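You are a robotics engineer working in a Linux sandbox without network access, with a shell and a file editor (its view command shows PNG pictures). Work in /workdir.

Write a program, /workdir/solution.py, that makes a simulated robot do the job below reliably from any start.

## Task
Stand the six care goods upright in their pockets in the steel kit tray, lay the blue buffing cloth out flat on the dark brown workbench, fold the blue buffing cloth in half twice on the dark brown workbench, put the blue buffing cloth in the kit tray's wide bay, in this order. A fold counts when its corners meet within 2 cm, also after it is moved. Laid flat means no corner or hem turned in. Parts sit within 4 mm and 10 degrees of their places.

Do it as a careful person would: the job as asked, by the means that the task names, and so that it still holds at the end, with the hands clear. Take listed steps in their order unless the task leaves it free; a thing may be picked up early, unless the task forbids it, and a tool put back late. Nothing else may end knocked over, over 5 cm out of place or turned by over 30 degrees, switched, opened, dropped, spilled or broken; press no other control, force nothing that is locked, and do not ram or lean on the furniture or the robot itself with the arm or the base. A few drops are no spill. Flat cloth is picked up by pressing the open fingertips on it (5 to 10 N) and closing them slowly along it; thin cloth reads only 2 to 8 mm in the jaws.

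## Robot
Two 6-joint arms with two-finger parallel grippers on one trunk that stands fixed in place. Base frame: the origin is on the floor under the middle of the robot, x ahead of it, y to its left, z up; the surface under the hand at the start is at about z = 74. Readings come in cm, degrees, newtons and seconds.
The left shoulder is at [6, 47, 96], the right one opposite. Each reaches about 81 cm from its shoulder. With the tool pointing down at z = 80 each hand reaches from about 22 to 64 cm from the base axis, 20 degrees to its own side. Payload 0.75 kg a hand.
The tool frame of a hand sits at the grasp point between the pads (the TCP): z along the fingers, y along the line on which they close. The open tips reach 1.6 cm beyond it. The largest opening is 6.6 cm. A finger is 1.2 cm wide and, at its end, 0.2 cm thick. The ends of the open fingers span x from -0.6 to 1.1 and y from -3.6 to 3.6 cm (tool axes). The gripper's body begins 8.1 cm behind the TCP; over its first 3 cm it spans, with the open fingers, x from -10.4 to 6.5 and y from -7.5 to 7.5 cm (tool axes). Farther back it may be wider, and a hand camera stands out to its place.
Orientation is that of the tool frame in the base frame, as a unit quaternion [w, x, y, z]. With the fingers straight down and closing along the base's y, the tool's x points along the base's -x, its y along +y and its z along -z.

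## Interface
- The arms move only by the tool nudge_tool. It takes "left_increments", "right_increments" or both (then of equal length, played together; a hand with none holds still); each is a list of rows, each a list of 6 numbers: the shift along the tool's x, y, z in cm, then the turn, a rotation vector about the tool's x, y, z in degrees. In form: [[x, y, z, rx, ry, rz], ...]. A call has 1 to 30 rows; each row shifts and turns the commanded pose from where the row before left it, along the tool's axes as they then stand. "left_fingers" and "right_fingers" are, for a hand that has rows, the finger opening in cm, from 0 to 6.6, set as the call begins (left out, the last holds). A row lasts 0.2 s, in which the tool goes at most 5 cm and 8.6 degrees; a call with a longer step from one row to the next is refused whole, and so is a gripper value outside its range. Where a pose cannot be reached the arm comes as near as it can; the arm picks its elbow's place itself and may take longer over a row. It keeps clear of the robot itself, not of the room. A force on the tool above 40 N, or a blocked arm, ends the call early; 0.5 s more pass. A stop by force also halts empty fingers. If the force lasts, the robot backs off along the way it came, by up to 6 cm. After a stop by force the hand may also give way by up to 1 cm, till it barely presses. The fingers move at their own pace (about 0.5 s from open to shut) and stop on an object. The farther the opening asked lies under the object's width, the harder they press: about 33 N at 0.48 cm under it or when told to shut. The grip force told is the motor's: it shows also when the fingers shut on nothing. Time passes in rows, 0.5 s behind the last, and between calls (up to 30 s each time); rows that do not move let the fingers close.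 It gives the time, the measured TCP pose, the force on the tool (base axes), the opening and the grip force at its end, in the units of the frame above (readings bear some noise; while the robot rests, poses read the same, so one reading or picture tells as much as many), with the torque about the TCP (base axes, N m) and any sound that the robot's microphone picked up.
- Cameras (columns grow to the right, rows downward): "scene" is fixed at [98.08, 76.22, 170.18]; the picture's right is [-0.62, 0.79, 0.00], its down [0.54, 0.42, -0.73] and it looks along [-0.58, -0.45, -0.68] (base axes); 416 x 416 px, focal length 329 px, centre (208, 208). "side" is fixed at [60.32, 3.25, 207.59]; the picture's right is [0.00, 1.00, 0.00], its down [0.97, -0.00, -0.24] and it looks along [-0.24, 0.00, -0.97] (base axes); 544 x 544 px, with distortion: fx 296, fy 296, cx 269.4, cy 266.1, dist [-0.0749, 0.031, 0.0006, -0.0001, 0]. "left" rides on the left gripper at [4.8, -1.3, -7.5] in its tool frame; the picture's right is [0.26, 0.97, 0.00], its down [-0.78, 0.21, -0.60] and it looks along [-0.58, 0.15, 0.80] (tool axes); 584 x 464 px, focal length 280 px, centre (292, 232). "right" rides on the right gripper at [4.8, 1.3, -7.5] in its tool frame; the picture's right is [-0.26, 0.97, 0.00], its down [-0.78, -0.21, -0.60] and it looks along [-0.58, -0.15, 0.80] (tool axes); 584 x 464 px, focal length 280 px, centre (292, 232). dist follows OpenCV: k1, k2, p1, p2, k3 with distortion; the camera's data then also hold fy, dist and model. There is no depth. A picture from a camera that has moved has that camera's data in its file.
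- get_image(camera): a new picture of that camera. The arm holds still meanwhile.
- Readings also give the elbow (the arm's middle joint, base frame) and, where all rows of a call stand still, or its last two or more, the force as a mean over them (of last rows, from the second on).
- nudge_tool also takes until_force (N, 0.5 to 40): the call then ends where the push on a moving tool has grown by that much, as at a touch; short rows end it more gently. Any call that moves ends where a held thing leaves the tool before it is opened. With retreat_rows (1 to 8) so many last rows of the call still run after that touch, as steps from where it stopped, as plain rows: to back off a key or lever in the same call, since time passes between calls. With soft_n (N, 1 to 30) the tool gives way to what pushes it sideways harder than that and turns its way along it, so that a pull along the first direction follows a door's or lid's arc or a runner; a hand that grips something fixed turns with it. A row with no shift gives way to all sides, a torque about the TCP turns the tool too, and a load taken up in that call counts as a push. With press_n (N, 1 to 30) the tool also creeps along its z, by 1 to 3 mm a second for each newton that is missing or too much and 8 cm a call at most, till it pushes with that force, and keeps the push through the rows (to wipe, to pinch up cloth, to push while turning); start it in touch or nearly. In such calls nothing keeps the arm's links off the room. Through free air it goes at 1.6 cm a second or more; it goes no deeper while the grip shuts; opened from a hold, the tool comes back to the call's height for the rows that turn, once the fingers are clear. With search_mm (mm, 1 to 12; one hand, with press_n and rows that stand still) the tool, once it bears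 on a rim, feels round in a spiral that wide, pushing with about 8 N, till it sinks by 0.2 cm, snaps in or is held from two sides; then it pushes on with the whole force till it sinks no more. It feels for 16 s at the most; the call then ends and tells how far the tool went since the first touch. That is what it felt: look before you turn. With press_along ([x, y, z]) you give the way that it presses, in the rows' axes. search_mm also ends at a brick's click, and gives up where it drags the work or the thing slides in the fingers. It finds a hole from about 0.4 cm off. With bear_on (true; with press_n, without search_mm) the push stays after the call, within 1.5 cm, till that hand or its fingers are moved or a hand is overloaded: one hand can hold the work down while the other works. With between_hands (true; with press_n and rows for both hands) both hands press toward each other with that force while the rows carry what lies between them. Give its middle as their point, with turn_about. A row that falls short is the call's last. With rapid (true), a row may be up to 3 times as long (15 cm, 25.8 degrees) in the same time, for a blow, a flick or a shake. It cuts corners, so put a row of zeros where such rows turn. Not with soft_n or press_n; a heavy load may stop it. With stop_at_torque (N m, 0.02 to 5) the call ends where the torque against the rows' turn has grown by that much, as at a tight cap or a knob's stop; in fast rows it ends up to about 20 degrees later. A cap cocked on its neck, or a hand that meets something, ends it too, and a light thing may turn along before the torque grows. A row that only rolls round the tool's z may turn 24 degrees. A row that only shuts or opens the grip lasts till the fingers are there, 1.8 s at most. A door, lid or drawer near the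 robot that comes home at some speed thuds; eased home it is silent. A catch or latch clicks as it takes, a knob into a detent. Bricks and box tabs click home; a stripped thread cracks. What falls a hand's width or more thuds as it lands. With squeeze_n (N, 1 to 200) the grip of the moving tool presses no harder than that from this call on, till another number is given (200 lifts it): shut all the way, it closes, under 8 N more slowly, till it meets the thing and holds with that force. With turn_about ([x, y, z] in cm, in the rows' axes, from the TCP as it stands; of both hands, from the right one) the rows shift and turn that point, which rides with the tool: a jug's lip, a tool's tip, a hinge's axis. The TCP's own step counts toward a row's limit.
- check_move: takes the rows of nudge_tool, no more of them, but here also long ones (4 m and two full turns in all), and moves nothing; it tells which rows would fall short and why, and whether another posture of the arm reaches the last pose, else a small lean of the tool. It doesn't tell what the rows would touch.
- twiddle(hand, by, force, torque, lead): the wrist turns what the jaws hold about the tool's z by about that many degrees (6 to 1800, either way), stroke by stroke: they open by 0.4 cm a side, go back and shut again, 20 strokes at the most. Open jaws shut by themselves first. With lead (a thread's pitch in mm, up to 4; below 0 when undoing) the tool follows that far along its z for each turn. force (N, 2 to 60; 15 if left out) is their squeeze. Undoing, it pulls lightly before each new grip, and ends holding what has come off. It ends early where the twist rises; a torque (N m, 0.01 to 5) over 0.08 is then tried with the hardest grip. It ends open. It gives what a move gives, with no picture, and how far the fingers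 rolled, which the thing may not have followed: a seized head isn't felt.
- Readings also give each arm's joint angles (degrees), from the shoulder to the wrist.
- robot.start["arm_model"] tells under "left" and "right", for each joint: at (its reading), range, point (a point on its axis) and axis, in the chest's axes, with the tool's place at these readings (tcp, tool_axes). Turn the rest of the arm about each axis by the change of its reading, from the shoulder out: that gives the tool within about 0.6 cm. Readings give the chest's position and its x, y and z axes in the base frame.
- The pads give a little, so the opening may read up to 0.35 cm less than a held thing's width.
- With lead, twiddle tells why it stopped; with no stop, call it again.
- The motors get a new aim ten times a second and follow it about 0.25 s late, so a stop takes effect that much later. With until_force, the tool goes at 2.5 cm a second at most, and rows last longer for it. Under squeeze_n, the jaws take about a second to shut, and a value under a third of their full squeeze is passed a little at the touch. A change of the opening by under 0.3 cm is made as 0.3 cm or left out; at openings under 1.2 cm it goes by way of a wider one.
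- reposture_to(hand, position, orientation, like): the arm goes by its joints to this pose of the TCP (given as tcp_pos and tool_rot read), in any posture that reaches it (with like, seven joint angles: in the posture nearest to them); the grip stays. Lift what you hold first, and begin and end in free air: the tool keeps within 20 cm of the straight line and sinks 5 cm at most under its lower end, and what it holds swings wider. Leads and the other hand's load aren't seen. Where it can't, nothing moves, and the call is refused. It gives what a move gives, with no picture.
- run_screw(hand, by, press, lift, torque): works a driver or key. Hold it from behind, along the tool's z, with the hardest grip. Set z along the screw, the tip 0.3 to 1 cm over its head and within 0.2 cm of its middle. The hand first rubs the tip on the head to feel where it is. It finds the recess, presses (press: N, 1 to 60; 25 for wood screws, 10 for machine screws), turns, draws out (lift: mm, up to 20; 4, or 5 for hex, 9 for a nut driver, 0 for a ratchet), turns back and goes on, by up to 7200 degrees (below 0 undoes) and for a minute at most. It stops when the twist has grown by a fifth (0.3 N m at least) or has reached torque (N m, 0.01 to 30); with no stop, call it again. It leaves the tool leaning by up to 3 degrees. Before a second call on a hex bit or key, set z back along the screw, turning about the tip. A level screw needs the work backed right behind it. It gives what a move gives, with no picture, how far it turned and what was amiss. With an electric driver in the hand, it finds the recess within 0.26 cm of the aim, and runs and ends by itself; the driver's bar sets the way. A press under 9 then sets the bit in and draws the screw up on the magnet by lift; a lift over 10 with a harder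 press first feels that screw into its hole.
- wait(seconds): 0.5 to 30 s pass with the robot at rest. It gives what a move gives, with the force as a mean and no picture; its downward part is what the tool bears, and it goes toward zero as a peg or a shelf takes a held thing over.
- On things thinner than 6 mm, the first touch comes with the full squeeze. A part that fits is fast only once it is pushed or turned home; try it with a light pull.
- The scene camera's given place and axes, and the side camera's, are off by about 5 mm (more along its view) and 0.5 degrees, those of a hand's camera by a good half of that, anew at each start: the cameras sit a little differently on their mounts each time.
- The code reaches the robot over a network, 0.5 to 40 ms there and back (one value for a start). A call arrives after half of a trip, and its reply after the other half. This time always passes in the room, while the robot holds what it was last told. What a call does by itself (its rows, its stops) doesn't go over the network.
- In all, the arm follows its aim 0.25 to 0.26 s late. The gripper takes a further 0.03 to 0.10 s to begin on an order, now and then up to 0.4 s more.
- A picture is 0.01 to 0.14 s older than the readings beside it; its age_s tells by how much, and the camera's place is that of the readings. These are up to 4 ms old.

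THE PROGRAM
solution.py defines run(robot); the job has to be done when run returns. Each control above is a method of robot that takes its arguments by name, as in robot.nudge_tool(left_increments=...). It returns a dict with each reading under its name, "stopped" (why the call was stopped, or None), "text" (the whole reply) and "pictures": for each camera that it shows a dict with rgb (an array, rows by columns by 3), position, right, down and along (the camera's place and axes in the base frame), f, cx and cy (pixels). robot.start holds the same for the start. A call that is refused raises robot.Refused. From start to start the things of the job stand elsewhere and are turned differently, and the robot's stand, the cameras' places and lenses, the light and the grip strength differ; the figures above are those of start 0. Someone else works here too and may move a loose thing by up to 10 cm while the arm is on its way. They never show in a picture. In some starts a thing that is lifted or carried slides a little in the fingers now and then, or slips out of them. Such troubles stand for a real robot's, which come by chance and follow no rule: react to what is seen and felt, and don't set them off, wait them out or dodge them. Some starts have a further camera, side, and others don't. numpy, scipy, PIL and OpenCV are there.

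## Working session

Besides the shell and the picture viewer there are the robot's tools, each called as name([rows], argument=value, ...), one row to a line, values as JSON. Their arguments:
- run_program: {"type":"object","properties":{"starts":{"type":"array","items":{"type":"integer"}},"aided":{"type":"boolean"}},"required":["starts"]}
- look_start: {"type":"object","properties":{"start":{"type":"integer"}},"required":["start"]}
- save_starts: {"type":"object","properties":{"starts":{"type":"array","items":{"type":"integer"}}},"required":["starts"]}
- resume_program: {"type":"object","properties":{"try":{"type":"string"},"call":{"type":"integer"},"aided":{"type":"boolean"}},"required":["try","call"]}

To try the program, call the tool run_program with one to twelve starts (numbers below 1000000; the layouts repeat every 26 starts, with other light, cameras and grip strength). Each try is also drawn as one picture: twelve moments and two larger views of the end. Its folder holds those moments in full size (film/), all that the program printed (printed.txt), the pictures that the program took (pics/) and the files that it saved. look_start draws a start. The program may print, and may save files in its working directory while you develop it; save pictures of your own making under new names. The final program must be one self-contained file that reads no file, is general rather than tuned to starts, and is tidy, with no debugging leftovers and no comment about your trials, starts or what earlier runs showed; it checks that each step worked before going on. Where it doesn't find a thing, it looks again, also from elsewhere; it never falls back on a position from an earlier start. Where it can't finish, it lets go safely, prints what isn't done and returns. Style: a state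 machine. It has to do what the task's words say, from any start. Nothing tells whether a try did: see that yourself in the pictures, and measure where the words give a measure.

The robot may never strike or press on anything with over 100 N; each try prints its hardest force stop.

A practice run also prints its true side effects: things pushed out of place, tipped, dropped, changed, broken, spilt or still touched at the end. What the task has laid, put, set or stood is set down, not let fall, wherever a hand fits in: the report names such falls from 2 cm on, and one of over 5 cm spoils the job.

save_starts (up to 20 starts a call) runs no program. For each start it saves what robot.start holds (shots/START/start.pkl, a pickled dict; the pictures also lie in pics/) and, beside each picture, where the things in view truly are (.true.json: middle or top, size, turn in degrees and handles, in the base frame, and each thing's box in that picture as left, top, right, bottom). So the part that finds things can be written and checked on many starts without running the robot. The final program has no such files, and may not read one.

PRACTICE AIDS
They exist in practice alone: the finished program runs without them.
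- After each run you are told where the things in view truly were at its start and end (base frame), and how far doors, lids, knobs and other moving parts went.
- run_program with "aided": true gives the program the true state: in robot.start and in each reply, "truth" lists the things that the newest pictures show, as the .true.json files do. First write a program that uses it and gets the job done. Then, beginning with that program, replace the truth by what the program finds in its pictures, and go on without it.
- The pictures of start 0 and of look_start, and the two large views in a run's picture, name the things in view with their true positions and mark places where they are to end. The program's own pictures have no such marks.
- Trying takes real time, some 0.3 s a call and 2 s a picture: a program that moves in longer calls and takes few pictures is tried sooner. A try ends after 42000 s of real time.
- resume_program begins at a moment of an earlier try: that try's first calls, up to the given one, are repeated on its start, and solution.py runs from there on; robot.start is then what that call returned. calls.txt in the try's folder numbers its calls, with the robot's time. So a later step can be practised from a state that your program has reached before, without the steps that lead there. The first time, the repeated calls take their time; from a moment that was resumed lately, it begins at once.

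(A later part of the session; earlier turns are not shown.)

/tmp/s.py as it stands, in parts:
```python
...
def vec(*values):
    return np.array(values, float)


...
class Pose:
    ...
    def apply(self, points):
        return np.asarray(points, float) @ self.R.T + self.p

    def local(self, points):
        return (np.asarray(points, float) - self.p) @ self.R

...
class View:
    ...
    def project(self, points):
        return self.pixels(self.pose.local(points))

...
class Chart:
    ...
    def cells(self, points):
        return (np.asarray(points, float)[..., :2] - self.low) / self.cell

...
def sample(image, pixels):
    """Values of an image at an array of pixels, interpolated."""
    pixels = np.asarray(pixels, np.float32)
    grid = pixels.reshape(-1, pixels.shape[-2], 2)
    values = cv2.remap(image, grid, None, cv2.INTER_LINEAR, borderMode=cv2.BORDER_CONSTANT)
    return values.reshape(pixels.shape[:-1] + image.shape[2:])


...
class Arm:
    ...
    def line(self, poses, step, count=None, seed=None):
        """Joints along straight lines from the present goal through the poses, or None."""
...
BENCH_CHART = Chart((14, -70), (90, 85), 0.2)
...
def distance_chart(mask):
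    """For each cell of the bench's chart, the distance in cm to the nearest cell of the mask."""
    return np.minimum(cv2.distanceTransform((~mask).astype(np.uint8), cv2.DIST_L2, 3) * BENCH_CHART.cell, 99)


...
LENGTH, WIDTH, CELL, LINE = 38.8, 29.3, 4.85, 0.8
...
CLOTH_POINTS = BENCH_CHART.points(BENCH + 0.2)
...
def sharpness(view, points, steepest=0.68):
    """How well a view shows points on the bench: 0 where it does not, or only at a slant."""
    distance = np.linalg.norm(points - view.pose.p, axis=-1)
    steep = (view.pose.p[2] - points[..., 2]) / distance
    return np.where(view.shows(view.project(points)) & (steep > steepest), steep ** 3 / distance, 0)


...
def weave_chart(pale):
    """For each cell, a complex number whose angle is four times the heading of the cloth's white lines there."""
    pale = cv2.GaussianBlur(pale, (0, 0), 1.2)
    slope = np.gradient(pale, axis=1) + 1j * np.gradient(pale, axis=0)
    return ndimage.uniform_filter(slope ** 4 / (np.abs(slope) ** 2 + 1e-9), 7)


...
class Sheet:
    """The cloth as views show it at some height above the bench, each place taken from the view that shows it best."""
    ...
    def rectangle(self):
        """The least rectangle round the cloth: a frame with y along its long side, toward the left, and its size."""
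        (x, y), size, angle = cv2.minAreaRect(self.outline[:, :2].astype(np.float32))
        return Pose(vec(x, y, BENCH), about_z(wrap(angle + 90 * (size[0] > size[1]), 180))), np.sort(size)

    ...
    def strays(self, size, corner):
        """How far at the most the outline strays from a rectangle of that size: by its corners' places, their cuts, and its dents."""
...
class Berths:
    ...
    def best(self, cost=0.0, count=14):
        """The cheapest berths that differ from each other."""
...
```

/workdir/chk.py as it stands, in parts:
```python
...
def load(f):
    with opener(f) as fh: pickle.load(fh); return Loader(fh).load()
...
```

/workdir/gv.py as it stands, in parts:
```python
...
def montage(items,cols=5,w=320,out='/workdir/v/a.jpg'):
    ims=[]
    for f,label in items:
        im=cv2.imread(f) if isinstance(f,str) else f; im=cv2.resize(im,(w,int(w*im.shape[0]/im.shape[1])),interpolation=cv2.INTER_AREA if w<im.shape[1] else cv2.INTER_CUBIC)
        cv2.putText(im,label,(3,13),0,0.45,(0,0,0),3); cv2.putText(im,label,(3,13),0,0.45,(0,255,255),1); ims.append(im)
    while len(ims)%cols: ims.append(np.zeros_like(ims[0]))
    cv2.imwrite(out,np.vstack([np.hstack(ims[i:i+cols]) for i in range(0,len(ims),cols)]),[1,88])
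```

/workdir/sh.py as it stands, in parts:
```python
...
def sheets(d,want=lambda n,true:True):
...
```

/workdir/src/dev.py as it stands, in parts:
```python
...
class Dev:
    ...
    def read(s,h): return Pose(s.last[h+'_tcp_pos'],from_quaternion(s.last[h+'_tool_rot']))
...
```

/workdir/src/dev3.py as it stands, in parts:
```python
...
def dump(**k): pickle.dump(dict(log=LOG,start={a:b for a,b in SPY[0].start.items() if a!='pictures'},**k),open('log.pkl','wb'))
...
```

```bash
cd /workdir && cat fun.py; echo ------; cat chart.py; echo -----; cat gcv.py; echo ----; cat gv.py; ls runs | tail -22; ls runs/204_start1003 | head; ls runs/204_start1003/pics | wc -l; nproc
```

```text
import sys,glob,re,collections
tot=collections.Counter()
for d in sorted(glob.glob('runs/%s_*'%sys.argv[1])):
    L=[l.rstrip('\n') for l in open(d+'/printed.txt')]; seq=''
    ev=[(l.split()[-1],l.split()[0]) if re.match(r'\s*\d+ s ',l) else (l,'') for l in L]
    code=dict(spread='s',pull='p',turn_over='o',groom='g',fold_once=' F1',fold_again='F2',stow='ST',drag='dr',check_bay='BAY')
    for i,(e,t) in enumerate(ev):
        nxt=ev[i+1][0] if i+1<len(ev) else ''
        if e in('spread','turn_over') and nxt in('pull','spread'): continue
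        if e in code: seq+=code[e]+('@'+t+' ' if len(code[e])>1 else ''); tot[e]+=1
        elif e.startswith('Trouble'):
            tot[re.sub(r'[\d.]+','#',e)]+=1
            seq+='(L%s)'%re.findall(r'[\d.]+',e)[0] if 'layers' in e else '!' if 'get hold' in e else '?' if 'as it was' in e else '*'
        elif e.startswith('The four'): seq+='[%s] '%e.split()[-2]
    print(d[5:],seq,'\n')
for k,v in tot.most_common(): print(v,k)
------
"""top views from the saved pictures (given camera places)"""
from gv import *
def top(files,mid=None,half=(24,28),px=5,z=74.2):
    out=None
    xs,ys=np.meshgrid(np.arange(5,85,1/px),np.arange(-70,50,1/px),indexing='ij'); P=np.stack([xs,ys,0*xs+z],-1)
    best=None
    for f in files:
        c=json.load(open(f[:-3]+'json')); im=cv2.imread(f); d=P-c['position']; Z=d@c['along']
        u=(c['cx']+c['f']*(d@c['right'])/Z).astype(np.float32); v=(c['cy']+c['f']*(d@c['down'])/Z).astype(np.float32); u[Z<1]=-9
        t=cv2.remap(im,u,v,cv2.INTER_LINEAR); b=(t[...,0].astype(int)-t[...,2]>45)
        if best is None or b.sum()>best[0]: best=(b.sum(),t,b)
    _,t,b=best; i,j=np.nonzero(b)
    t=cv2.getRectSubPix(t,(2*half[1]*px,2*half[0]*px),(float(j.mean()),float(i.mean())))
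    return np.ascontiguousarray(t[::-1,::-1]),(xs[b].mean(),ys[b].mean())
def rounds(run):
    E=[e for e in allev() if e['run']==run]; R=[]; last=''
    for e in E:
        if e['state'] in('spread','pull','turn_over','fold_once','fold_again','stow','drag'): last=e['state']+('!' if 'Trouble' in e['msg'] else '')
        if e['state'] in('inspect','chart_bench') and e['pics']: R.append((e,last))
    return R
if __name__=='__main__':
    it=[]
    for a in sys.argv[1:]:
        run,t0,t1=a.split(':')
        for e,last in rounds(run):
            if float(t0)<=e['t']<=float(t1):
                im,m=top(e['pics']); it.append((im,'%d %s>%s %d,%d'%(e['t'],last[:6]+last[-1:]*(last[-1:]=='!'),e['next'][1][:2],*m)))
    montage(it,9,220)
-----
from gv import *
def ortho(f,mid,half,px,z=74.2):
    c=json.load(open(f[:-3]+'json')); im=cv2.imread(f); s=np.arange(-half,half,1/px)[::-1]
    xs,ys=np.meshgrid(mid[0]+s,mid[1]+s,indexing='ij'); d=np.stack([xs,ys,0*xs+z],-1)-c['position']; Z=d@c['along']
    u=(c['cx']+c['f']*(d@c['right'])/Z).astype(np.float32); v=(c['cy']+c['f']*(d@c['down'])/Z).astype(np.float32); u[Z<1]=-9
    return cv2.remap(im,u,v,cv2.INTER_CUBIC),xs,ys,c
def corner_of(f):
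    """the cloth corner nearest to the camera that borders on bench"""
    c=json.load(open(f[:-3]+'json')); t,xs,ys,c=ortho(f,c['position'],32,4); t=t.astype(int)
    b=cv2.morphologyEx((t[...,0]-t[...,2]>28).astype(np.uint8),cv2.MORPH_CLOSE,np.ones((7,7)))
    bench=((t[...,2]>=t[...,0]-4)&(t.sum(2)>105)&(b==0)).astype(np.float32)
    k=cv2.getStructuringElement(2,(33,33)).astype(np.float32); k/=k.sum()
    s=cv2.filter2D(bench,-1,k)*cv2.morphologyEx(b,cv2.MORPH_OPEN,np.ones((5,5)))-0.006*np.hypot(xs-c['position'][0],ys-c['position'][1]); i=np.unravel_index(s.argmax(),s.shape)
    return xs[i],ys[i]
if __name__=='__main__':
    it=[]
    for e in allev():
        if e['state']=='groom' and e['next'][0]!='fold_once' and e['pics'] and not e['msg']:
            f=e['pics'][-1]; pos=lambda f:np.array(json.load(open(f[:-3]+'json'))['position'])
            patted=len(e['pics'])>1 and np.linalg.norm(pos(f)-pos(e['pics'][-2]))<1.5
            im=ortho(f,corner_of(f),6,16)[0]; it.append(((255*(im/255.)**0.8).astype(np.uint8),'%s %d %s%s'%(e['run'][-1],e['t'],f.split('_')[-1][0],' pat'*int(patted))))
    print(len(it)); montage(it,10,192)
----
"""pictures by event: spans(run,state) -> list of (run,t0,t1,outcome,[files])"""
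import glob,re,os,sys,cv2,numpy as np,json
def events(d):
    L=[l.rstrip('\n') for l in open(d+'/printed.txt')]; ev=[]
    for l in L:
        if re.match(r'\s*\d+ s ',l): ev.append([l.split()[-1],float(l.split()[0]),''])
        elif ev: ev[-1][2]+=l
    calls={int(l.split()[0]):float(l.split()[1]) for l in open(d+'/calls.txt') if l[0].isdigit()}
    pics=sorted((int(os.path.basename(f).split('_')[0]),f) for f in glob.glob(d+'/pics/*.png'))
    pics=[f for n,f in pics if n]; ts=[(int(l.split()[0]),float(l.split()[1])) for l in open(d+'/calls.txt') if l[0].isdigit() and 'get_image' in l]; pics=[(n,f) for (n,t),f in zip(ts,pics)]
    out=[]
    for i,(e,t,msg) in enumerate(ev):
        t1=ev[i+1][1] if i+1<len(ev) else 1e9
        out.append(dict(run=d[-4:],state=e,t=t,t1=t1,msg=msg,next=[x[0] for x in ev[i+1:i+5]],i=i,pics=[f for n,f in pics if n and t+0.55<calls.get(n,0)<=t1+0.55]))
    return out
def allev(run='204'): return [e for d in sorted(glob.glob('/workdir/runs/%s_*'%run)) for e in events(d)]
def montage(items,cols=5,w=320,out='/workdir/v/a.jpg'):
    ims=[]
    for f,label in items:
        im=cv2.imread(f) if isinstance(f,str) else f; im=cv2.resize(im,(w,int(w*im.shape[0]/im.shape[1])),interpolation=cv2.INTER_AREA if w<im.shape[1] else cv2.INTER_CUBIC)
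        cv2.putText(im,label,(3,13),0,0.45,(0,0,0),3); cv2.putText(im,label,(3,13),0,0.45,(0,255,255),1); ims.append(im)
    while len(ims)%cols: ims.append(np.zeros_like(ims[0]))
    cv2.imwrite(out,np.vstack([np.hstack(ims[i:i+cols]) for i in range(0,len(ims),cols)]),[1,88])
202_start43
202_start71
202_start73
202_start75
203_start113
204_start1001
204_start1002
204_start1003
204_start1004
204_start1005
204_start1006
205_start46
206_start46
207_start46
208_start46
209_start46
210_start46
211_start46
212_start45
213_start45
214_start45
215_start45
calls.txt
film
film.png
pics
printed.txt
solution.py
1108
2
```

```bash
cd /workdir; python3 fun.py 204
```

```text
204_start1002 pspssssossssopssgsg F1@1479 F2@1529 [1.9] ST@1625 BAY@1678 [1.4]  

204_start1003 pssg F1@573 F2@638 [inf] pss!ssssosgosg F1@1431 F2@1498 [2.9] psssosg F1@2021 spsgsosg F1@2521 spssgsgosg F1@3105 s!spssssgoso?osg F1@3957 ssgsgosg F1@4437 spssg F1@4790 F2@4856 [1.5] ST@4963 (L0.34)ST@5027 (L0.28)ST@5091 dr@5098 ST@5118 dr@5125 ST@5145 BAY@5201 [0.9]  

204_start1004 **pssg F1@738 F2@798 [0.9] ST@895 (L0.34)ST@961 (L0.23)ST@1025 (L0.32)ST@1089 dr@1096 ST@1115 (L0.34)ST@1180 (L0.32)ST@1244 pss!s!sssg F1@1642 F2@1702 (L0.20)F2@1782 [2.2] pssssssososg F1@2619 F2@2682 [2.3] psssssosgopssgsg*gosgopspsssssososgsg F1@4790 F2@4860 (L0.23)F2@4944 (L0.22)F2@5020 (L0.22)F2@5094 sssgosg F1@5516 spssg F1@5900 ssosgsg F1@6281 F2@6341 (L0.31) 

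204_start1005 pssg F1@645 sg F1@729 F2@786 [1.7] ST@876 BAY@926 [1.8] pp!pppss*ssssosg F1@1695 F2@1760 [inf] pssgsgossogsgospssossgogsgospspssssssossssspsspspsspsspspsssg*gosgosgo?ssgopssssssgo 

204_start1006 **pssss!sosgsgos!s!sopsssssossopssssosssospssssgosgo*sssosgos!s!s!s!sg F1@4171 F2@4235 spsssg F1@4625 F2@4693 ssgo!gosgosgos*ssgpssg F1@5785 spsspssoss 

256 spread
79 groom
60 pull
60 turn_over
27 fold_once
26 fold_again
18 Trouble: the fingers, at # cm, do not hold all the layers
17 stow
12 Trouble: the right hand does not get hold of the cloth
5 check_bay
3 Trouble: the left hand does not get hold of the cloth
3 Trouble: the cloth does not lie as it was seen
3 drag
3 Trouble: stopped in row # (right hand): the held thing left the tool; the commanded pose is now the measured one
2 Trouble: the block is not under the hand
2 Trouble: right hand out of reach, approached as far as the arm can
1 Trouble: the block does not go into its pocket
1 Trouble: there is no room to draw the cloth out
1 Trouble: stopped in row # (left hand): the held thing left the tool; the commanded pose is now the measured one
1 Trouble: the fingers did not close on the bar
1 Trouble: the left hand does not reach the cloth
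```

```bash
cd /workdir && cat an.py | head -60; cat dog.py; echo ----; cat cand.py | head -40; sed -n 1,188p src/b_cam.py | grep -n "def \|^class "
```

```text
import sys,pickle,json,glob,os
for _f in sorted(glob.glob('/workdir/src/[a-z]_*.py')): exec(compile(open(_f).read(),_f,'exec'))
Chart.polygon=lambda self,points:cv2.fillPoly(np.zeros(self.shape,np.uint8),[np.round(self.cells(points)*16).astype(np.int32)],1,shift=4)
np.set_printoptions(linewidth=200,suppress=True,precision=2)
def load(d):
    st,log=pickle.load(open(f'runs/{d}/log.pkl','rb'))
    chest=Pose(st['chest position'],np.array(st['chest axes']).T)
    K={h:Kinematics(st['arm_model'][h],chest) for h in('left','right')}
    return st,log,K
def rd(r,h): return Pose(r[h+'_tcp_pos'],from_quaternion(r[h+'_tool_rot']))
def shot(s):
    st=pickle.load(open(f'shots/{s}/start.pkl','rb')); th={}
    for f in sorted(glob.glob(f'shots/{s}/pics/*.true.json')):
        for t in json.load(open(f))['things']: th[(t['name'],tuple(t.get('centre',t.get('top'))))]=t
    return st,list(th.values())
def named(th,n): return [t for t in th if t['name']==n]
def save(f,rgb): cv2.imwrite('v/'+f,np.ascontiguousarray(rgb[:,:,::-1]),[cv2.IMWRITE_JPEG_QUALITY,92])
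def grid(ims,cols):
    ims=list(ims)
    while len(ims)%cols: ims.append(ims[0]*0)
    return np.vstack([np.hstack(ims[i:i+cols]) for i in range(0,len(ims),cols)])
def hand_views(d,want=lambda e:True):
    L=pickle.load(open(f'runs/{d}/log.pkl','rb')); out=[]
    fs=sorted([f[:-4] for f in glob.glob(f'runs/{d}/pics/*.png') if f.endswith(('_left.png','_right.png'))],key=lambda f:int(os.path.basename(f).split('_')[0]))
    fs=fs[-len(L['log']):]
    for e,f in zip(L['log'],fs):
        assert f.endswith(e["side"])
        if not want(e): continue
        j=json.load(open(f+'.json')); j['rgb']=cv2.imread(f+'.png')[:,:,::-1]
        v=View(j); v.given=v.pose; v.pose=Pose(*e['pose']); v.q=e['q']; v.e=e; v.bench_tint=e.get('tint',v.bench_tint); v.f=f; v.n=e['n']; v.side=e['side']
        v.tool=v.pose@Pose(*e['mount']).inverse()
        for side in(-1,1): v.hide(v.tool.apply(finger_points(side,e['opening'])),6)
        out.append(v)
    return L,out
TRUE={'bottle':'polish bottle','jar':'wax jar','bar':'buffing bar','block':'scouring block','brush':'hand brush'}
def draw(im,v,t,col=(0,255,255),k=1,off=(0,0)):
    for c,_,px in t.drawn(v): cv2.polylines(im,[np.round(((px+0.5-off)*k-0.5)*16).astype(np.int32)],True,col,1,cv2.LINE_AA,4)
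def crop(v,ts,size=260,r=6.0,c=None):
    c=ts[0].middle if c is None else c; p=v.project(c); r=v.focal[0]*r/v.pose.local(c)[2]; k=size/2/r; off=p+0.5-r
    im=cv2.warpAffine(v.rgb,np.array([[k,0,(0.5-off[0])*k-0.5],[0,k,(0.5-off[1])*k-0.5]]),(size,size),flags=cv2.INTER_CUBIC)
    im=(255*(im/255.)**0.75).astype(np.uint8)
    for t in ts: draw(im,v,t,k=k,off=off)
    return im
import glob,re,numpy as np,os
for f in sorted(glob.glob('runs/1[7-9]*/out.txt')+glob.glob('runs/20*/out.txt')):
    cks=sorted(int(re.findall(r'ck_(\d+)',x)[0]) for x in glob.glob(os.path.dirname(f)+'/ck_*'))
    for l in open(f):
        m=re.match(r'\[(\d+) (\d+)s\] TRUE decide open ([\d.]+) top ([\d.]+) (\[\[.*\]\])',l)
        if not m or float(m[3])<0.95: continue
        c=np.array(eval(m[5])); out=[]
        for k in range(4):
            a,b,o=c[(k+1)%4],c[(k+3)%4],c[(k+2)%4]
            d=np.linalg.norm((a-b)[:2]); e=48.6-np.linalg.norm((c[k]-o)[:2])
            sides=sorted([np.linalg.norm((a-o)[:2]),np.linalg.norm((b-o)[:2])])
            if e>1.6 and sides[0]>28.4 and sides[1]>37.9: out.append('c%d in %.1f z %.1f'%(k,e,c[k][2]))
        if out: print(f[5:-8],m[1],m[2]+'s','top',m[4],out,'ck',[x for x in cks if abs(x-int(m[1]))<3])
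----
import sys,pickle,glob,cv2,numpy as np,re
from gv import montage
it=[]
for a in sys.argv[1:]:
    d,n,k=a.split(':'); n=int(n); k=int(k); d='runs/'+d
    l=[l for l in open(d+'/out.txt') if l.startswith('[%d '%n) and 'TRUE decide' in l][0]; c=np.array(eval(re.findall(r'\[\[.*\]\]',l)[0]))[k]; at=np.array([c[0],c[1],74.3])
    L=pickle.load(open(d+'/log.pkl','rb'))['log']; pics=sorted(glob.glob(d+'/pics/*.png'),key=lambda p:int(p.split('/')[-1].split('_')[0])); best=[]
    for s in('left','right'):
        for e,p in zip([e for e in L if e['side']==s][::-1],[p for p in pics if p.endswith('_%s.png'%s)][::-1]):
            if n-12<=e['n']<=n+14:
                v=e['pose'][1].T@(at-e['pose'][0]); u=280*v[:2]/v[2]+(292,232)
                if v[2]>5 and 30<u[0]<550 and 30<u[1]<400: best.append((v[2],p,u))
    if not best: continue
    z,p,u=min(best,key=lambda b:b[0]); S=230; kk=S/2/(280*6/z)
    it.append((cv2.warpAffine(cv2.imread(p),np.array([[kk,0,S/2-kk*u[0]],[0,kk,S/2-kk*u[1]]]),(S,S),flags=cv2.INTER_CUBIC),a.replace('start','')+' %d,%d'%(c[0],c[1])))
montage(it,7,230)
18:class View:
21:    def __init__(self, picture):
41:    def likeness(self, colour):
50:    def measure_bench(self):
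57:    def pixels(self, local):
70:    def project(self, points):
73:    def rays(self, pixels):
79:    def on_level(self, pixels, z):
84:    def frames(self, pixels, margin=2):
87:    def shows(self, pixels, margin=2):
92:    def outline(self, points, grow=0):
103:    def hide(self, points, grow=3):
108:    def covered(self, points):
118:    def normals(self, points, tangents, outward):
127:class Chart:
130:    def __init__(self, low, high, cell, frame=None):
136:    def points(self, z):
139:    def cells(self, points):
142:    def places(self, cells):
146:def sample(image, pixels):
154:def profiles(image, pixels, normals, reach):
162:def peaks(steps, strength, least, ample, weights=None):
172:def robust_fit(misses, start, sureness, rounds=4):
186:def spread(*deviations):
```

```bash
cd /workdir && sed -n 1,110p src/b_cam.py; grep -n "BENCH_CHART =\|class Chart" -A22 src/*.py | cut -c1-170 | head -70
```

```text
# ---------------------------------------------------------------- pictures

# Ranges of log(red / green), log(blue / green) and log brightness, each relative to the bench.
COLOURS = {"bench": ((-0.09, 0.09), (-0.09, 0.08), (-0.7, 0.55)),
           "red": ((0.55, 9), (-0.4, 0.3), (-9, 9)),
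           "yellow": ((0.0, 0.45), (-9, -0.6), (-9, 9)),
           "green": ((-9, -0.27), (-0.8, -0.12), (-9, 9)),
           "pink": ((0.18, 0.55), (0.06, 0.4), (-9, 9)),
           "orange": ((0.31, 0.62), (-0.7, -0.22), (-9, 9)),
           "wood": ((0.08, 0.34), (-0.62, -0.22), (-9, 9)),
           "cream": ((-0.11, 0.1), (-0.32, -0.07), (0.3, 9)),
           "white": ((-0.18, 0.1), (-0.07, 0.16), (0.15, 9)),
           "blue": ((-9, -0.15), (0.14, 9), (-9, 9))}


class View:
    """A picture with its camera's pose (x right, y down, z along) and lens."""

    def __init__(self, picture):
        self.rgb = np.ascontiguousarray(picture["rgb"][:, :, :3], np.uint8)
        axes = np.column_stack([picture["right"], picture["down"], picture["along"]])
        self.pose = Pose(picture["position"], Rotation.from_matrix(axes).as_matrix())
        self.focal = vec(picture["f"], picture.get("fy", picture["f"]))
        self.centre = vec(picture["cx"], picture["cy"]) - 0.5
        self.dist = np.array(picture["dist"], float) if "dist" in picture else None
        self.size = vec(self.rgb.shape[1], self.rgb.shape[0])
        self.hidden = np.zeros(self.rgb.shape[:2], np.uint8)
        self.smooth = cv2.GaussianBlur(self.rgb.astype(np.float32), (0, 0), 0.7) + 8
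        self.shade = np.log(self.smooth.mean(2))
        red, green, blue = cv2.split(np.log(self.smooth))
        self.tint = np.dstack([red - green, blue - green, self.shade])
        clipped = 0.3 * np.clip((self.smooth - 245) / 12, 0, 1) * (self.smooth.min(2, keepdims=True) < 220)
        self.tint_bounds = [self.tint - np.dstack([clipped[..., 1], clipped[..., 1], 0 * self.shade]),
                            self.tint + np.dstack([clipped[..., 0], clipped[..., 2], 0 * self.shade])]
        self.bench_tint = vec(0.06, -0.02, 4.15)
        self.likenesses = {}
        self.blockers = []

    def likeness(self, colour):
        """How much each pixel looks like a colour, from 0 to 1."""
        if colour not in self.likenesses:
            low, high = (np.array(COLOURS[colour]).T + self.bench_tint).astype(np.float32)
            least, most = self.tint_bounds
            inside = np.minimum(most - low, high - least) / np.float32((0.08, 0.08, 0.3))
            self.likenesses[colour] = np.clip(inside.min(2) + 0.5, 0, 1)
        return self.likenesses[colour]

    def measure_bench(self):
        """The bench's tint in this picture, or None if little of it shows."""
        pixels = self.project(Chart((30, -25), (58, 25), 1.0).points(BENCH))
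        tints = sample(self.tint, pixels)[self.shows(pixels)]
        tints = tints[(np.abs(tints - vec(0.06, -0.02, 4.15)) < (0.17, 0.17, 0.7)).all(1)]
        return np.median(tints, axis=0) if len(tints) > 200 else None

    def pixels(self, local):
        """Pixels of points given in the camera's frame."""
        flat = local[..., :2] / np.maximum(local[..., 2:], 0.2)
        if self.dist is not None:
            k1, k2, p1, p2, k3 = self.dist
            flat = np.clip(flat, -1.5, 1.5)
            x, y = flat[..., 0], flat[..., 1]
            r2 = x * x + y * y
            gain = 1 + r2 * (k1 + r2 * (k2 + r2 * k3))
            flat = np.stack([x * gain + 2 * p1 * x * y + p2 * (r2 + 2 * x * x),
                             y * gain + 2 * p2 * x * y + p1 * (r2 + 2 * y * y)], -1)
        return np.clip(flat * self.focal + self.centre, -2e4, 2e4)

    def project(self, points):
        return self.pixels(self.pose.local(points))

    def rays(self, pixels):
        flat = (np.asarray(pixels, float).reshape(-1, 2) - self.centre) / self.focal
        if self.dist is not None:
            flat = cv2.undistortPoints(flat[:, None], np.eye(3), self.dist)[:, 0]
        return np.column_stack([flat, np.ones(len(flat))]) @ self.pose.R.T

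    def on_level(self, pixels, z):
        """Where the pixels' rays meet the level plane at height z."""
        rays = self.rays(pixels)
        return self.pose.p + rays * ((z - self.pose.p[2]) / np.minimum(rays[:, 2], -1e-3))[:, None]

    def frames(self, pixels, margin=2):
        return ((pixels >= margin) & (pixels <= self.size - 1 - margin)).all(-1)

    def shows(self, pixels, margin=2):
        """Which pixels lie in the picture and behind nothing that is known to be in the way."""
        index = np.clip(np.round(pixels), 0, self.size - 1).astype(int)
        return self.frames(pixels, margin) & (self.hidden[index[..., 1], index[..., 0]] == 0)

    def outline(self, points, grow=0):
        """Mask of the convex hull of the points."""
        mask = np.zeros(self.rgb.shape[:2], np.uint8)
        local = self.pose.local(points)
        if (local[:, 2] > 0.2).any():
            hull = cv2.convexHull(np.round(self.pixels(local)).astype(np.int32))
            cv2.fillConvexPoly(mask, hull, 1)
            if grow:
                cv2.polylines(mask, [hull], True, 1, 2 * grow)
        return mask

    def hide(self, points, grow=3):
        """Note a convex body that stands in the way."""
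        self.hidden = self.hidden | self.outline(points, grow)
        self.blockers = self.blockers + [spatial.ConvexHull(points).equations]

    def covered(self, points):
        """Which points lie behind one of the bodies that are known to be in the way."""
        covered = np.zeros(len(points), bool)
src/b_cam.py:127:class Chart:
src/b_cam.py-128-    """A level raster in some frame: columns along its x, rows along its y."""
src/b_cam.py-129-
src/b_cam.py-130-    def __init__(self, low, high, cell, frame=None):
src/b_cam.py-131-        self.low, self.cell = np.array(low, float), cell
src/b_cam.py-132-        self.frame = frame or Pose(np.zeros(3), np.eye(3))
src/b_cam.py-133-        self.xy = np.stack(np.meshgrid(np.arange(low[0], high[0], cell), np.arange(low[1], high[1], cell)), -1)
src/b_cam.py-134-        self.shape = self.xy.shape[:2]
src/b_cam.py-135-
src/b_cam.py-136-    def points(self, z):
src/b_cam.py-137-        return self.frame.apply(np.dstack([self.xy, np.full(self.shape, z)]))
src/b_cam.py-138-
src/b_cam.py-139-    def cells(self, points):
src/b_cam.py-140-        return (np.asarray(points, float)[..., :2] - self.low) / self.cell
src/b_cam.py-141-
src/b_cam.py-142-    def places(self, cells):
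src/b_cam.py-143-        return self.low + np.asarray(cells, float) * self.cell
src/b_cam.py-144-
src/b_cam.py-145-
src/b_cam.py-146-def sample(image, pixels):
src/b_cam.py-147-    """Values of an image at an array of pixels, interpolated."""
src/b_cam.py-148-    pixels = np.asarray(pixels, np.float32)
src/b_cam.py-149-    grid = pixels.reshape(-1, pixels.shape[-2], 2)
--
src/d_tray.py:150:BENCH_CHART = Chart((14, -70), (90, 85), 0.2)
src/d_tray.py-151-
src/d_tray.py-152-
src/d_tray.py-153-def bench_grain(view):
src/d_tray.py-154-    """The bench's mottle on the chart as a view shows it, and where the bench is bare."""
src/d_tray.py-155-    points = BENCH_CHART.points(BENCH)
src/d_tray.py-156-    pixels = view.project(points)
src/d_tray.py-157-    steep = view.pose.p[2] - BENCH > 0.55 * np.linalg.norm(points - view.pose.p, axis=2)
src/d_tray.py-158-    plain = cv2.GaussianBlur(sample(view.likeness("bench"), pixels), (0, 0), 1.5) > 0.6
src/d_tray.py-159-    bare = cv2.erode((plain & steep & view.shows(pixels)).astype(np.float32), np.ones((5, 5)))
src/d_tray.py-160-    shade = sample(view.shade, pixels)
src/d_tray.py-161-    fine, coarse = (cv2.GaussianBlur(shade * bare, (0, 0), width) / (cv2.GaussianBlur(bare, (0, 0), width) + 1e-4)
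src/d_tray.py-162-                    for width in (1.5, 6))
src/d_tray.py-163-    return np.clip(fine - coarse, -0.08, 0.08) * bare, bare
src/d_tray.py-164-
src/d_tray.py-165-
src/d_tray.py-166-def fit_to_bench(view, grain):
src/d_tray.py-167-    """Move the view's camera until the bench's mottle matches the known one. Returns the matches and their information."""
src/d_tray.py-168-    start, fault, half = view.pose, np.zeros(6), 18
src/d_tray.py-169-    for reach, noises in ((30, (30, 10, 4)), (8, (3, 1.5)), (4, (1.0,))):
src/d_tray.py-170-        own, bare = bench_grain(view)
src/d_tray.py-171-        cells, shifts = [], []
src/d_tray.py-172-        for row in range(half + reach, BENCH_CHART.shape[0] - half - reach, half):
```

```bash
cd /workdir && cat sh.py; ls runs/*/sheet_*.jpg | cut -d/ -f2 | sort | uniq -c | awk '$1>3{printf "%s:%s ",$2,$1}'; df -h /workdir | tail -1; free -g | head -2
```

```text
exec(open('an.py').read())
import re,gzip
def P(*a): pass
WHY=collections.Counter()
class Loader(pickle.Unpickler):
    def persistent_load(s,p): return None if p[0] in('none','robot') else globals()[p[1]] if p[0]=='cls' else KINDS[p[1]]
def job_of(f):
    with (gzip.open(f) if f.endswith('z') else open(f,'rb')) as fh: pickle.load(fh); return Loader(fh).load()
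def world_of(d): return job_of(sorted(glob.glob('runs/%s/ck_*.pkz'%d),key=os.path.getmtime)[-1]).world
def sheets(d,want=lambda n,true:True):
    world=world_of(d); true=None; ns=[e['n'] for e in pickle.load(open(f'runs/{d}/log.pkl','rb'))['log']]
    for l in open('runs/%s/out.txt'%d,errors='ignore'):
        m=re.match(r'\[(\d+) .*TRUE decide open (\S+) top (\S+) (\[\[.*\]\])',l)
        if m: true=(float(m[2]),float(m[3]),np.array(eval(m[4]))+BENCH*UP)
        m=re.match(r'\[(\d+) .* views (\d+)',l)
        if m and want(int(m[1]),true):
            s=Sheet(world); s.n=int(m[1]); s.true=true; s.run=d; own=[n for n in ns if n<=s.n][-int(m[2]):]; s.views=hand_views(d,lambda e:e['n'] in own)[1]
            for v in s.views: s.add(v)
            yield s
def mosaic(sheet,r=27,k=1.3,lines=(),text=''):
    im=np.zeros(BENCH_CHART.shape+(3,),np.uint8); best=np.zeros(BENCH_CHART.shape)
    for v in sheet.views:
        s=sharpness(v,CLOTH_POINTS); b=s>best; im[b]=sample(v.rgb,v.project(CLOTH_POINTS))[b]; best[b]=s[b]
    im=(255*(im/255.)**0.7).astype(np.uint8); px=lambda p:tuple(np.round(BENCH_CHART.cells(p)).astype(int).tolist())
    for t in sheet.tips(): cv2.circle(im,px(t.place),4,(255,0,0),1)
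    if sheet.true:
        for c in sheet.true[2]: cv2.circle(im,px(c),1,(255,255,0),2)
    for i,(a,b) in enumerate(lines): cv2.line(im,px(a),px(b),((0,255,0),(255,0,255))[i>0],1)
    im=cv2.getRectSubPix(im,(int(r*8),int(r*10)),tuple(map(float,BENCH_CHART.cells(sheet.rectangle()[0].p)))).transpose(1,0,2)[::-1,::-1]
    im=cv2.resize(np.ascontiguousarray(im),None,fx=k,fy=k); cv2.putText(im,'%s/%d %s'%(sheet.run.replace('_start','.'),sheet.n,text),(2,12),0,0.42,(255,255,0)); return im
120_start1:11 121_start15:25 121_start16:16 121_start27:16 121_start50:17 122_start20:7 122_start3:8 122_start8:7 122_start9:8 123_start20:6 123_start3:7 123_start8:5 123_start9:8 125_start12:8 125_start20:10 125_start3:9 125_start9:10 139_start9:4 170_start15:14 170_start19:16 170_start21:19 170_start8:15 175_start29:15 175_start34:12 175_start45:14 175_start47:13 179_start38:22 179_start44:25 179_start46:20 179_start49:27 180_start28:28 180_start30:27 180_start32:24 180_start39:23 181_start55:19 181_start60:21 181_start64:21 181_start70:21 182_start102:27 182_start89:25 182_start92:32 182_start96:25 183_start107:14 183_start109:8 183_start113:21 183_start116:17 202_start43:22 202_start71:25 202_start73:8 202_start75:19 /dev/vda        252G   11G   71G  14% /
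               total        used        free      shared  buff/cache   available
Mem:               3           0           3           0           0           3
```

```bash
cd /workdir && mkdir -p ds && cat > mkds.py <<'EOF'
exec(open('sh.py').read())
R=170
for d in sys.argv[1:]:
    out=[]
    for s in sheets(d):
        if s.outline is None or s.area<0.72*LENGTH*WIDTH: continue
        im=np.zeros(BENCH_CHART.shape+(3,),np.uint8); best=np.zeros(BENCH_CHART.shape)
        for v in s.views:
            k=sharpness(v,CLOTH_POINTS); b=k>best; im[b]=sample(v.rgb,v.project(CLOTH_POINTS))[b]; best[b]=k[b]
        i,j=np.nonzero(s.mask); sl=np.s_[max(i.min()-30,0):i.max()+30,max(j.min()-30,0):j.max()+30]
        out.append(dict(run=d,n=s.n,true=s.true,sl=sl,im=im[sl],outline=s.outline,area=s.area,**{k:getattr(s,k)[sl].astype(np.float16 if k!='mask' else np.uint8) for k in('likeness','pale','mask','sharpness')}))
    pickle.dump(out,open('ds/%s.pk'%d,'wb')); print(d,len(out),flush=True)
EOF
L=$(ls runs | grep -E '^(175|179|180|181|182|183|202)_'); (echo $L | tr ' ' '\n' | xargs -P2 -n4 python3 mkds.py) 2>&1 | tail -32 | tr '\n' ';'
```

```text
175_start29 0;175_start34 0;175_start45 0;175_start47 0;179_start38 14;180_start28 19;179_start44 16;180_start30 15;179_start46 13;180_start32 15;179_start49 14;180_start39 15;181_start55 10;181_start60 7;182_start102 11;181_start64 10;182_start89 3;181_start70 12;183_start107 7;182_start92 20;183_start109 2;183_start113 2;183_start116 2;182_start96 18;202_start43 17;202_start71 7;202_start73 4;202_start75 11;
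```

```bash
cd /workdir && cat > ds.py <<'EOF'
exec(open('sh.py').read())
from gv import montage
class W:
    def surface(s): return None
def entries(pat='*'): return [e for f in sorted(glob.glob('ds/%s.pk'%pat)) for e in pickle.load(open(f,'rb'))]
def sheet_of(e):
    s=Sheet(W()); s.outline,s.area=e['outline'],e['area']
    for k in('likeness','pale','mask','sharpness'): getattr(s,k)[e['sl']]=e[k]
    s.weave[e['sl']]=weave_chart(e['pale'].astype(np.float32)); s.depth=distance_chart(s.mask==0)-distance_chart(s.mask==1)
    s.im=np.zeros(BENCH_CHART.shape+(3,),np.uint8); s.im[e['sl']]=e['im']; s.name='%s/%d'%(e['run'].replace('_start','.'),e['n']); s.true=e['true']; return s
def pic(s,k=6,marks=(),lines=(),chart=None):
    f=s.rectangle()[0]; xs,ys=np.meshgrid(np.arange(19,-19,-1/k),np.arange(23,-23,-1/k),indexing='ij'); c=BENCH_CHART.cells(f.apply(np.dstack([xs,ys,0*xs]))).astype(np.float32)
    im=np.ascontiguousarray(cv2.remap(s.im if chart is None else chart,c[...,0],c[...,1],cv2.INTER_CUBIC)[:,:,::-1]); px=lambda p:tuple(np.round(((23,19)-f.local(p)[1::-1])*k).astype(int).tolist())
    for m in marks: cv2.circle(im,px(m),3,(0,0,255),1)
    for a,b in lines: cv2.line(im,px(a),px(b),(0,0,255),2,cv2.LINE_AA)
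    return im
EOF
cat > t.py <<'EOF'
exec(open('ds.py').read())
it=[]; c=collections.Counter()
for e in entries():
    sh=e['area']/LENGTH/WIDTH
    if sh<0.86: c['low']+=1; continue
    s=sheet_of(e); st=s.strays(vec(WIDTH,LENGTH),s.hems_meet); ok=(st<(1.4,2.8,1.3)).all(); c[ok]+=1
    if not ok: it.append((pic(s,5),'%s %.2f %.1f %.1f %.1f'%(s.name[4:],sh,*st)))
print(c); montage(it[:48],8,230,'v/a.jpg'); montage(it[48:96],8,230,'v/b.jpg')
EOF
python3 t.py
```

```text
Counter({np.True_: 116, np.False_: 91, 'low': 57})
```

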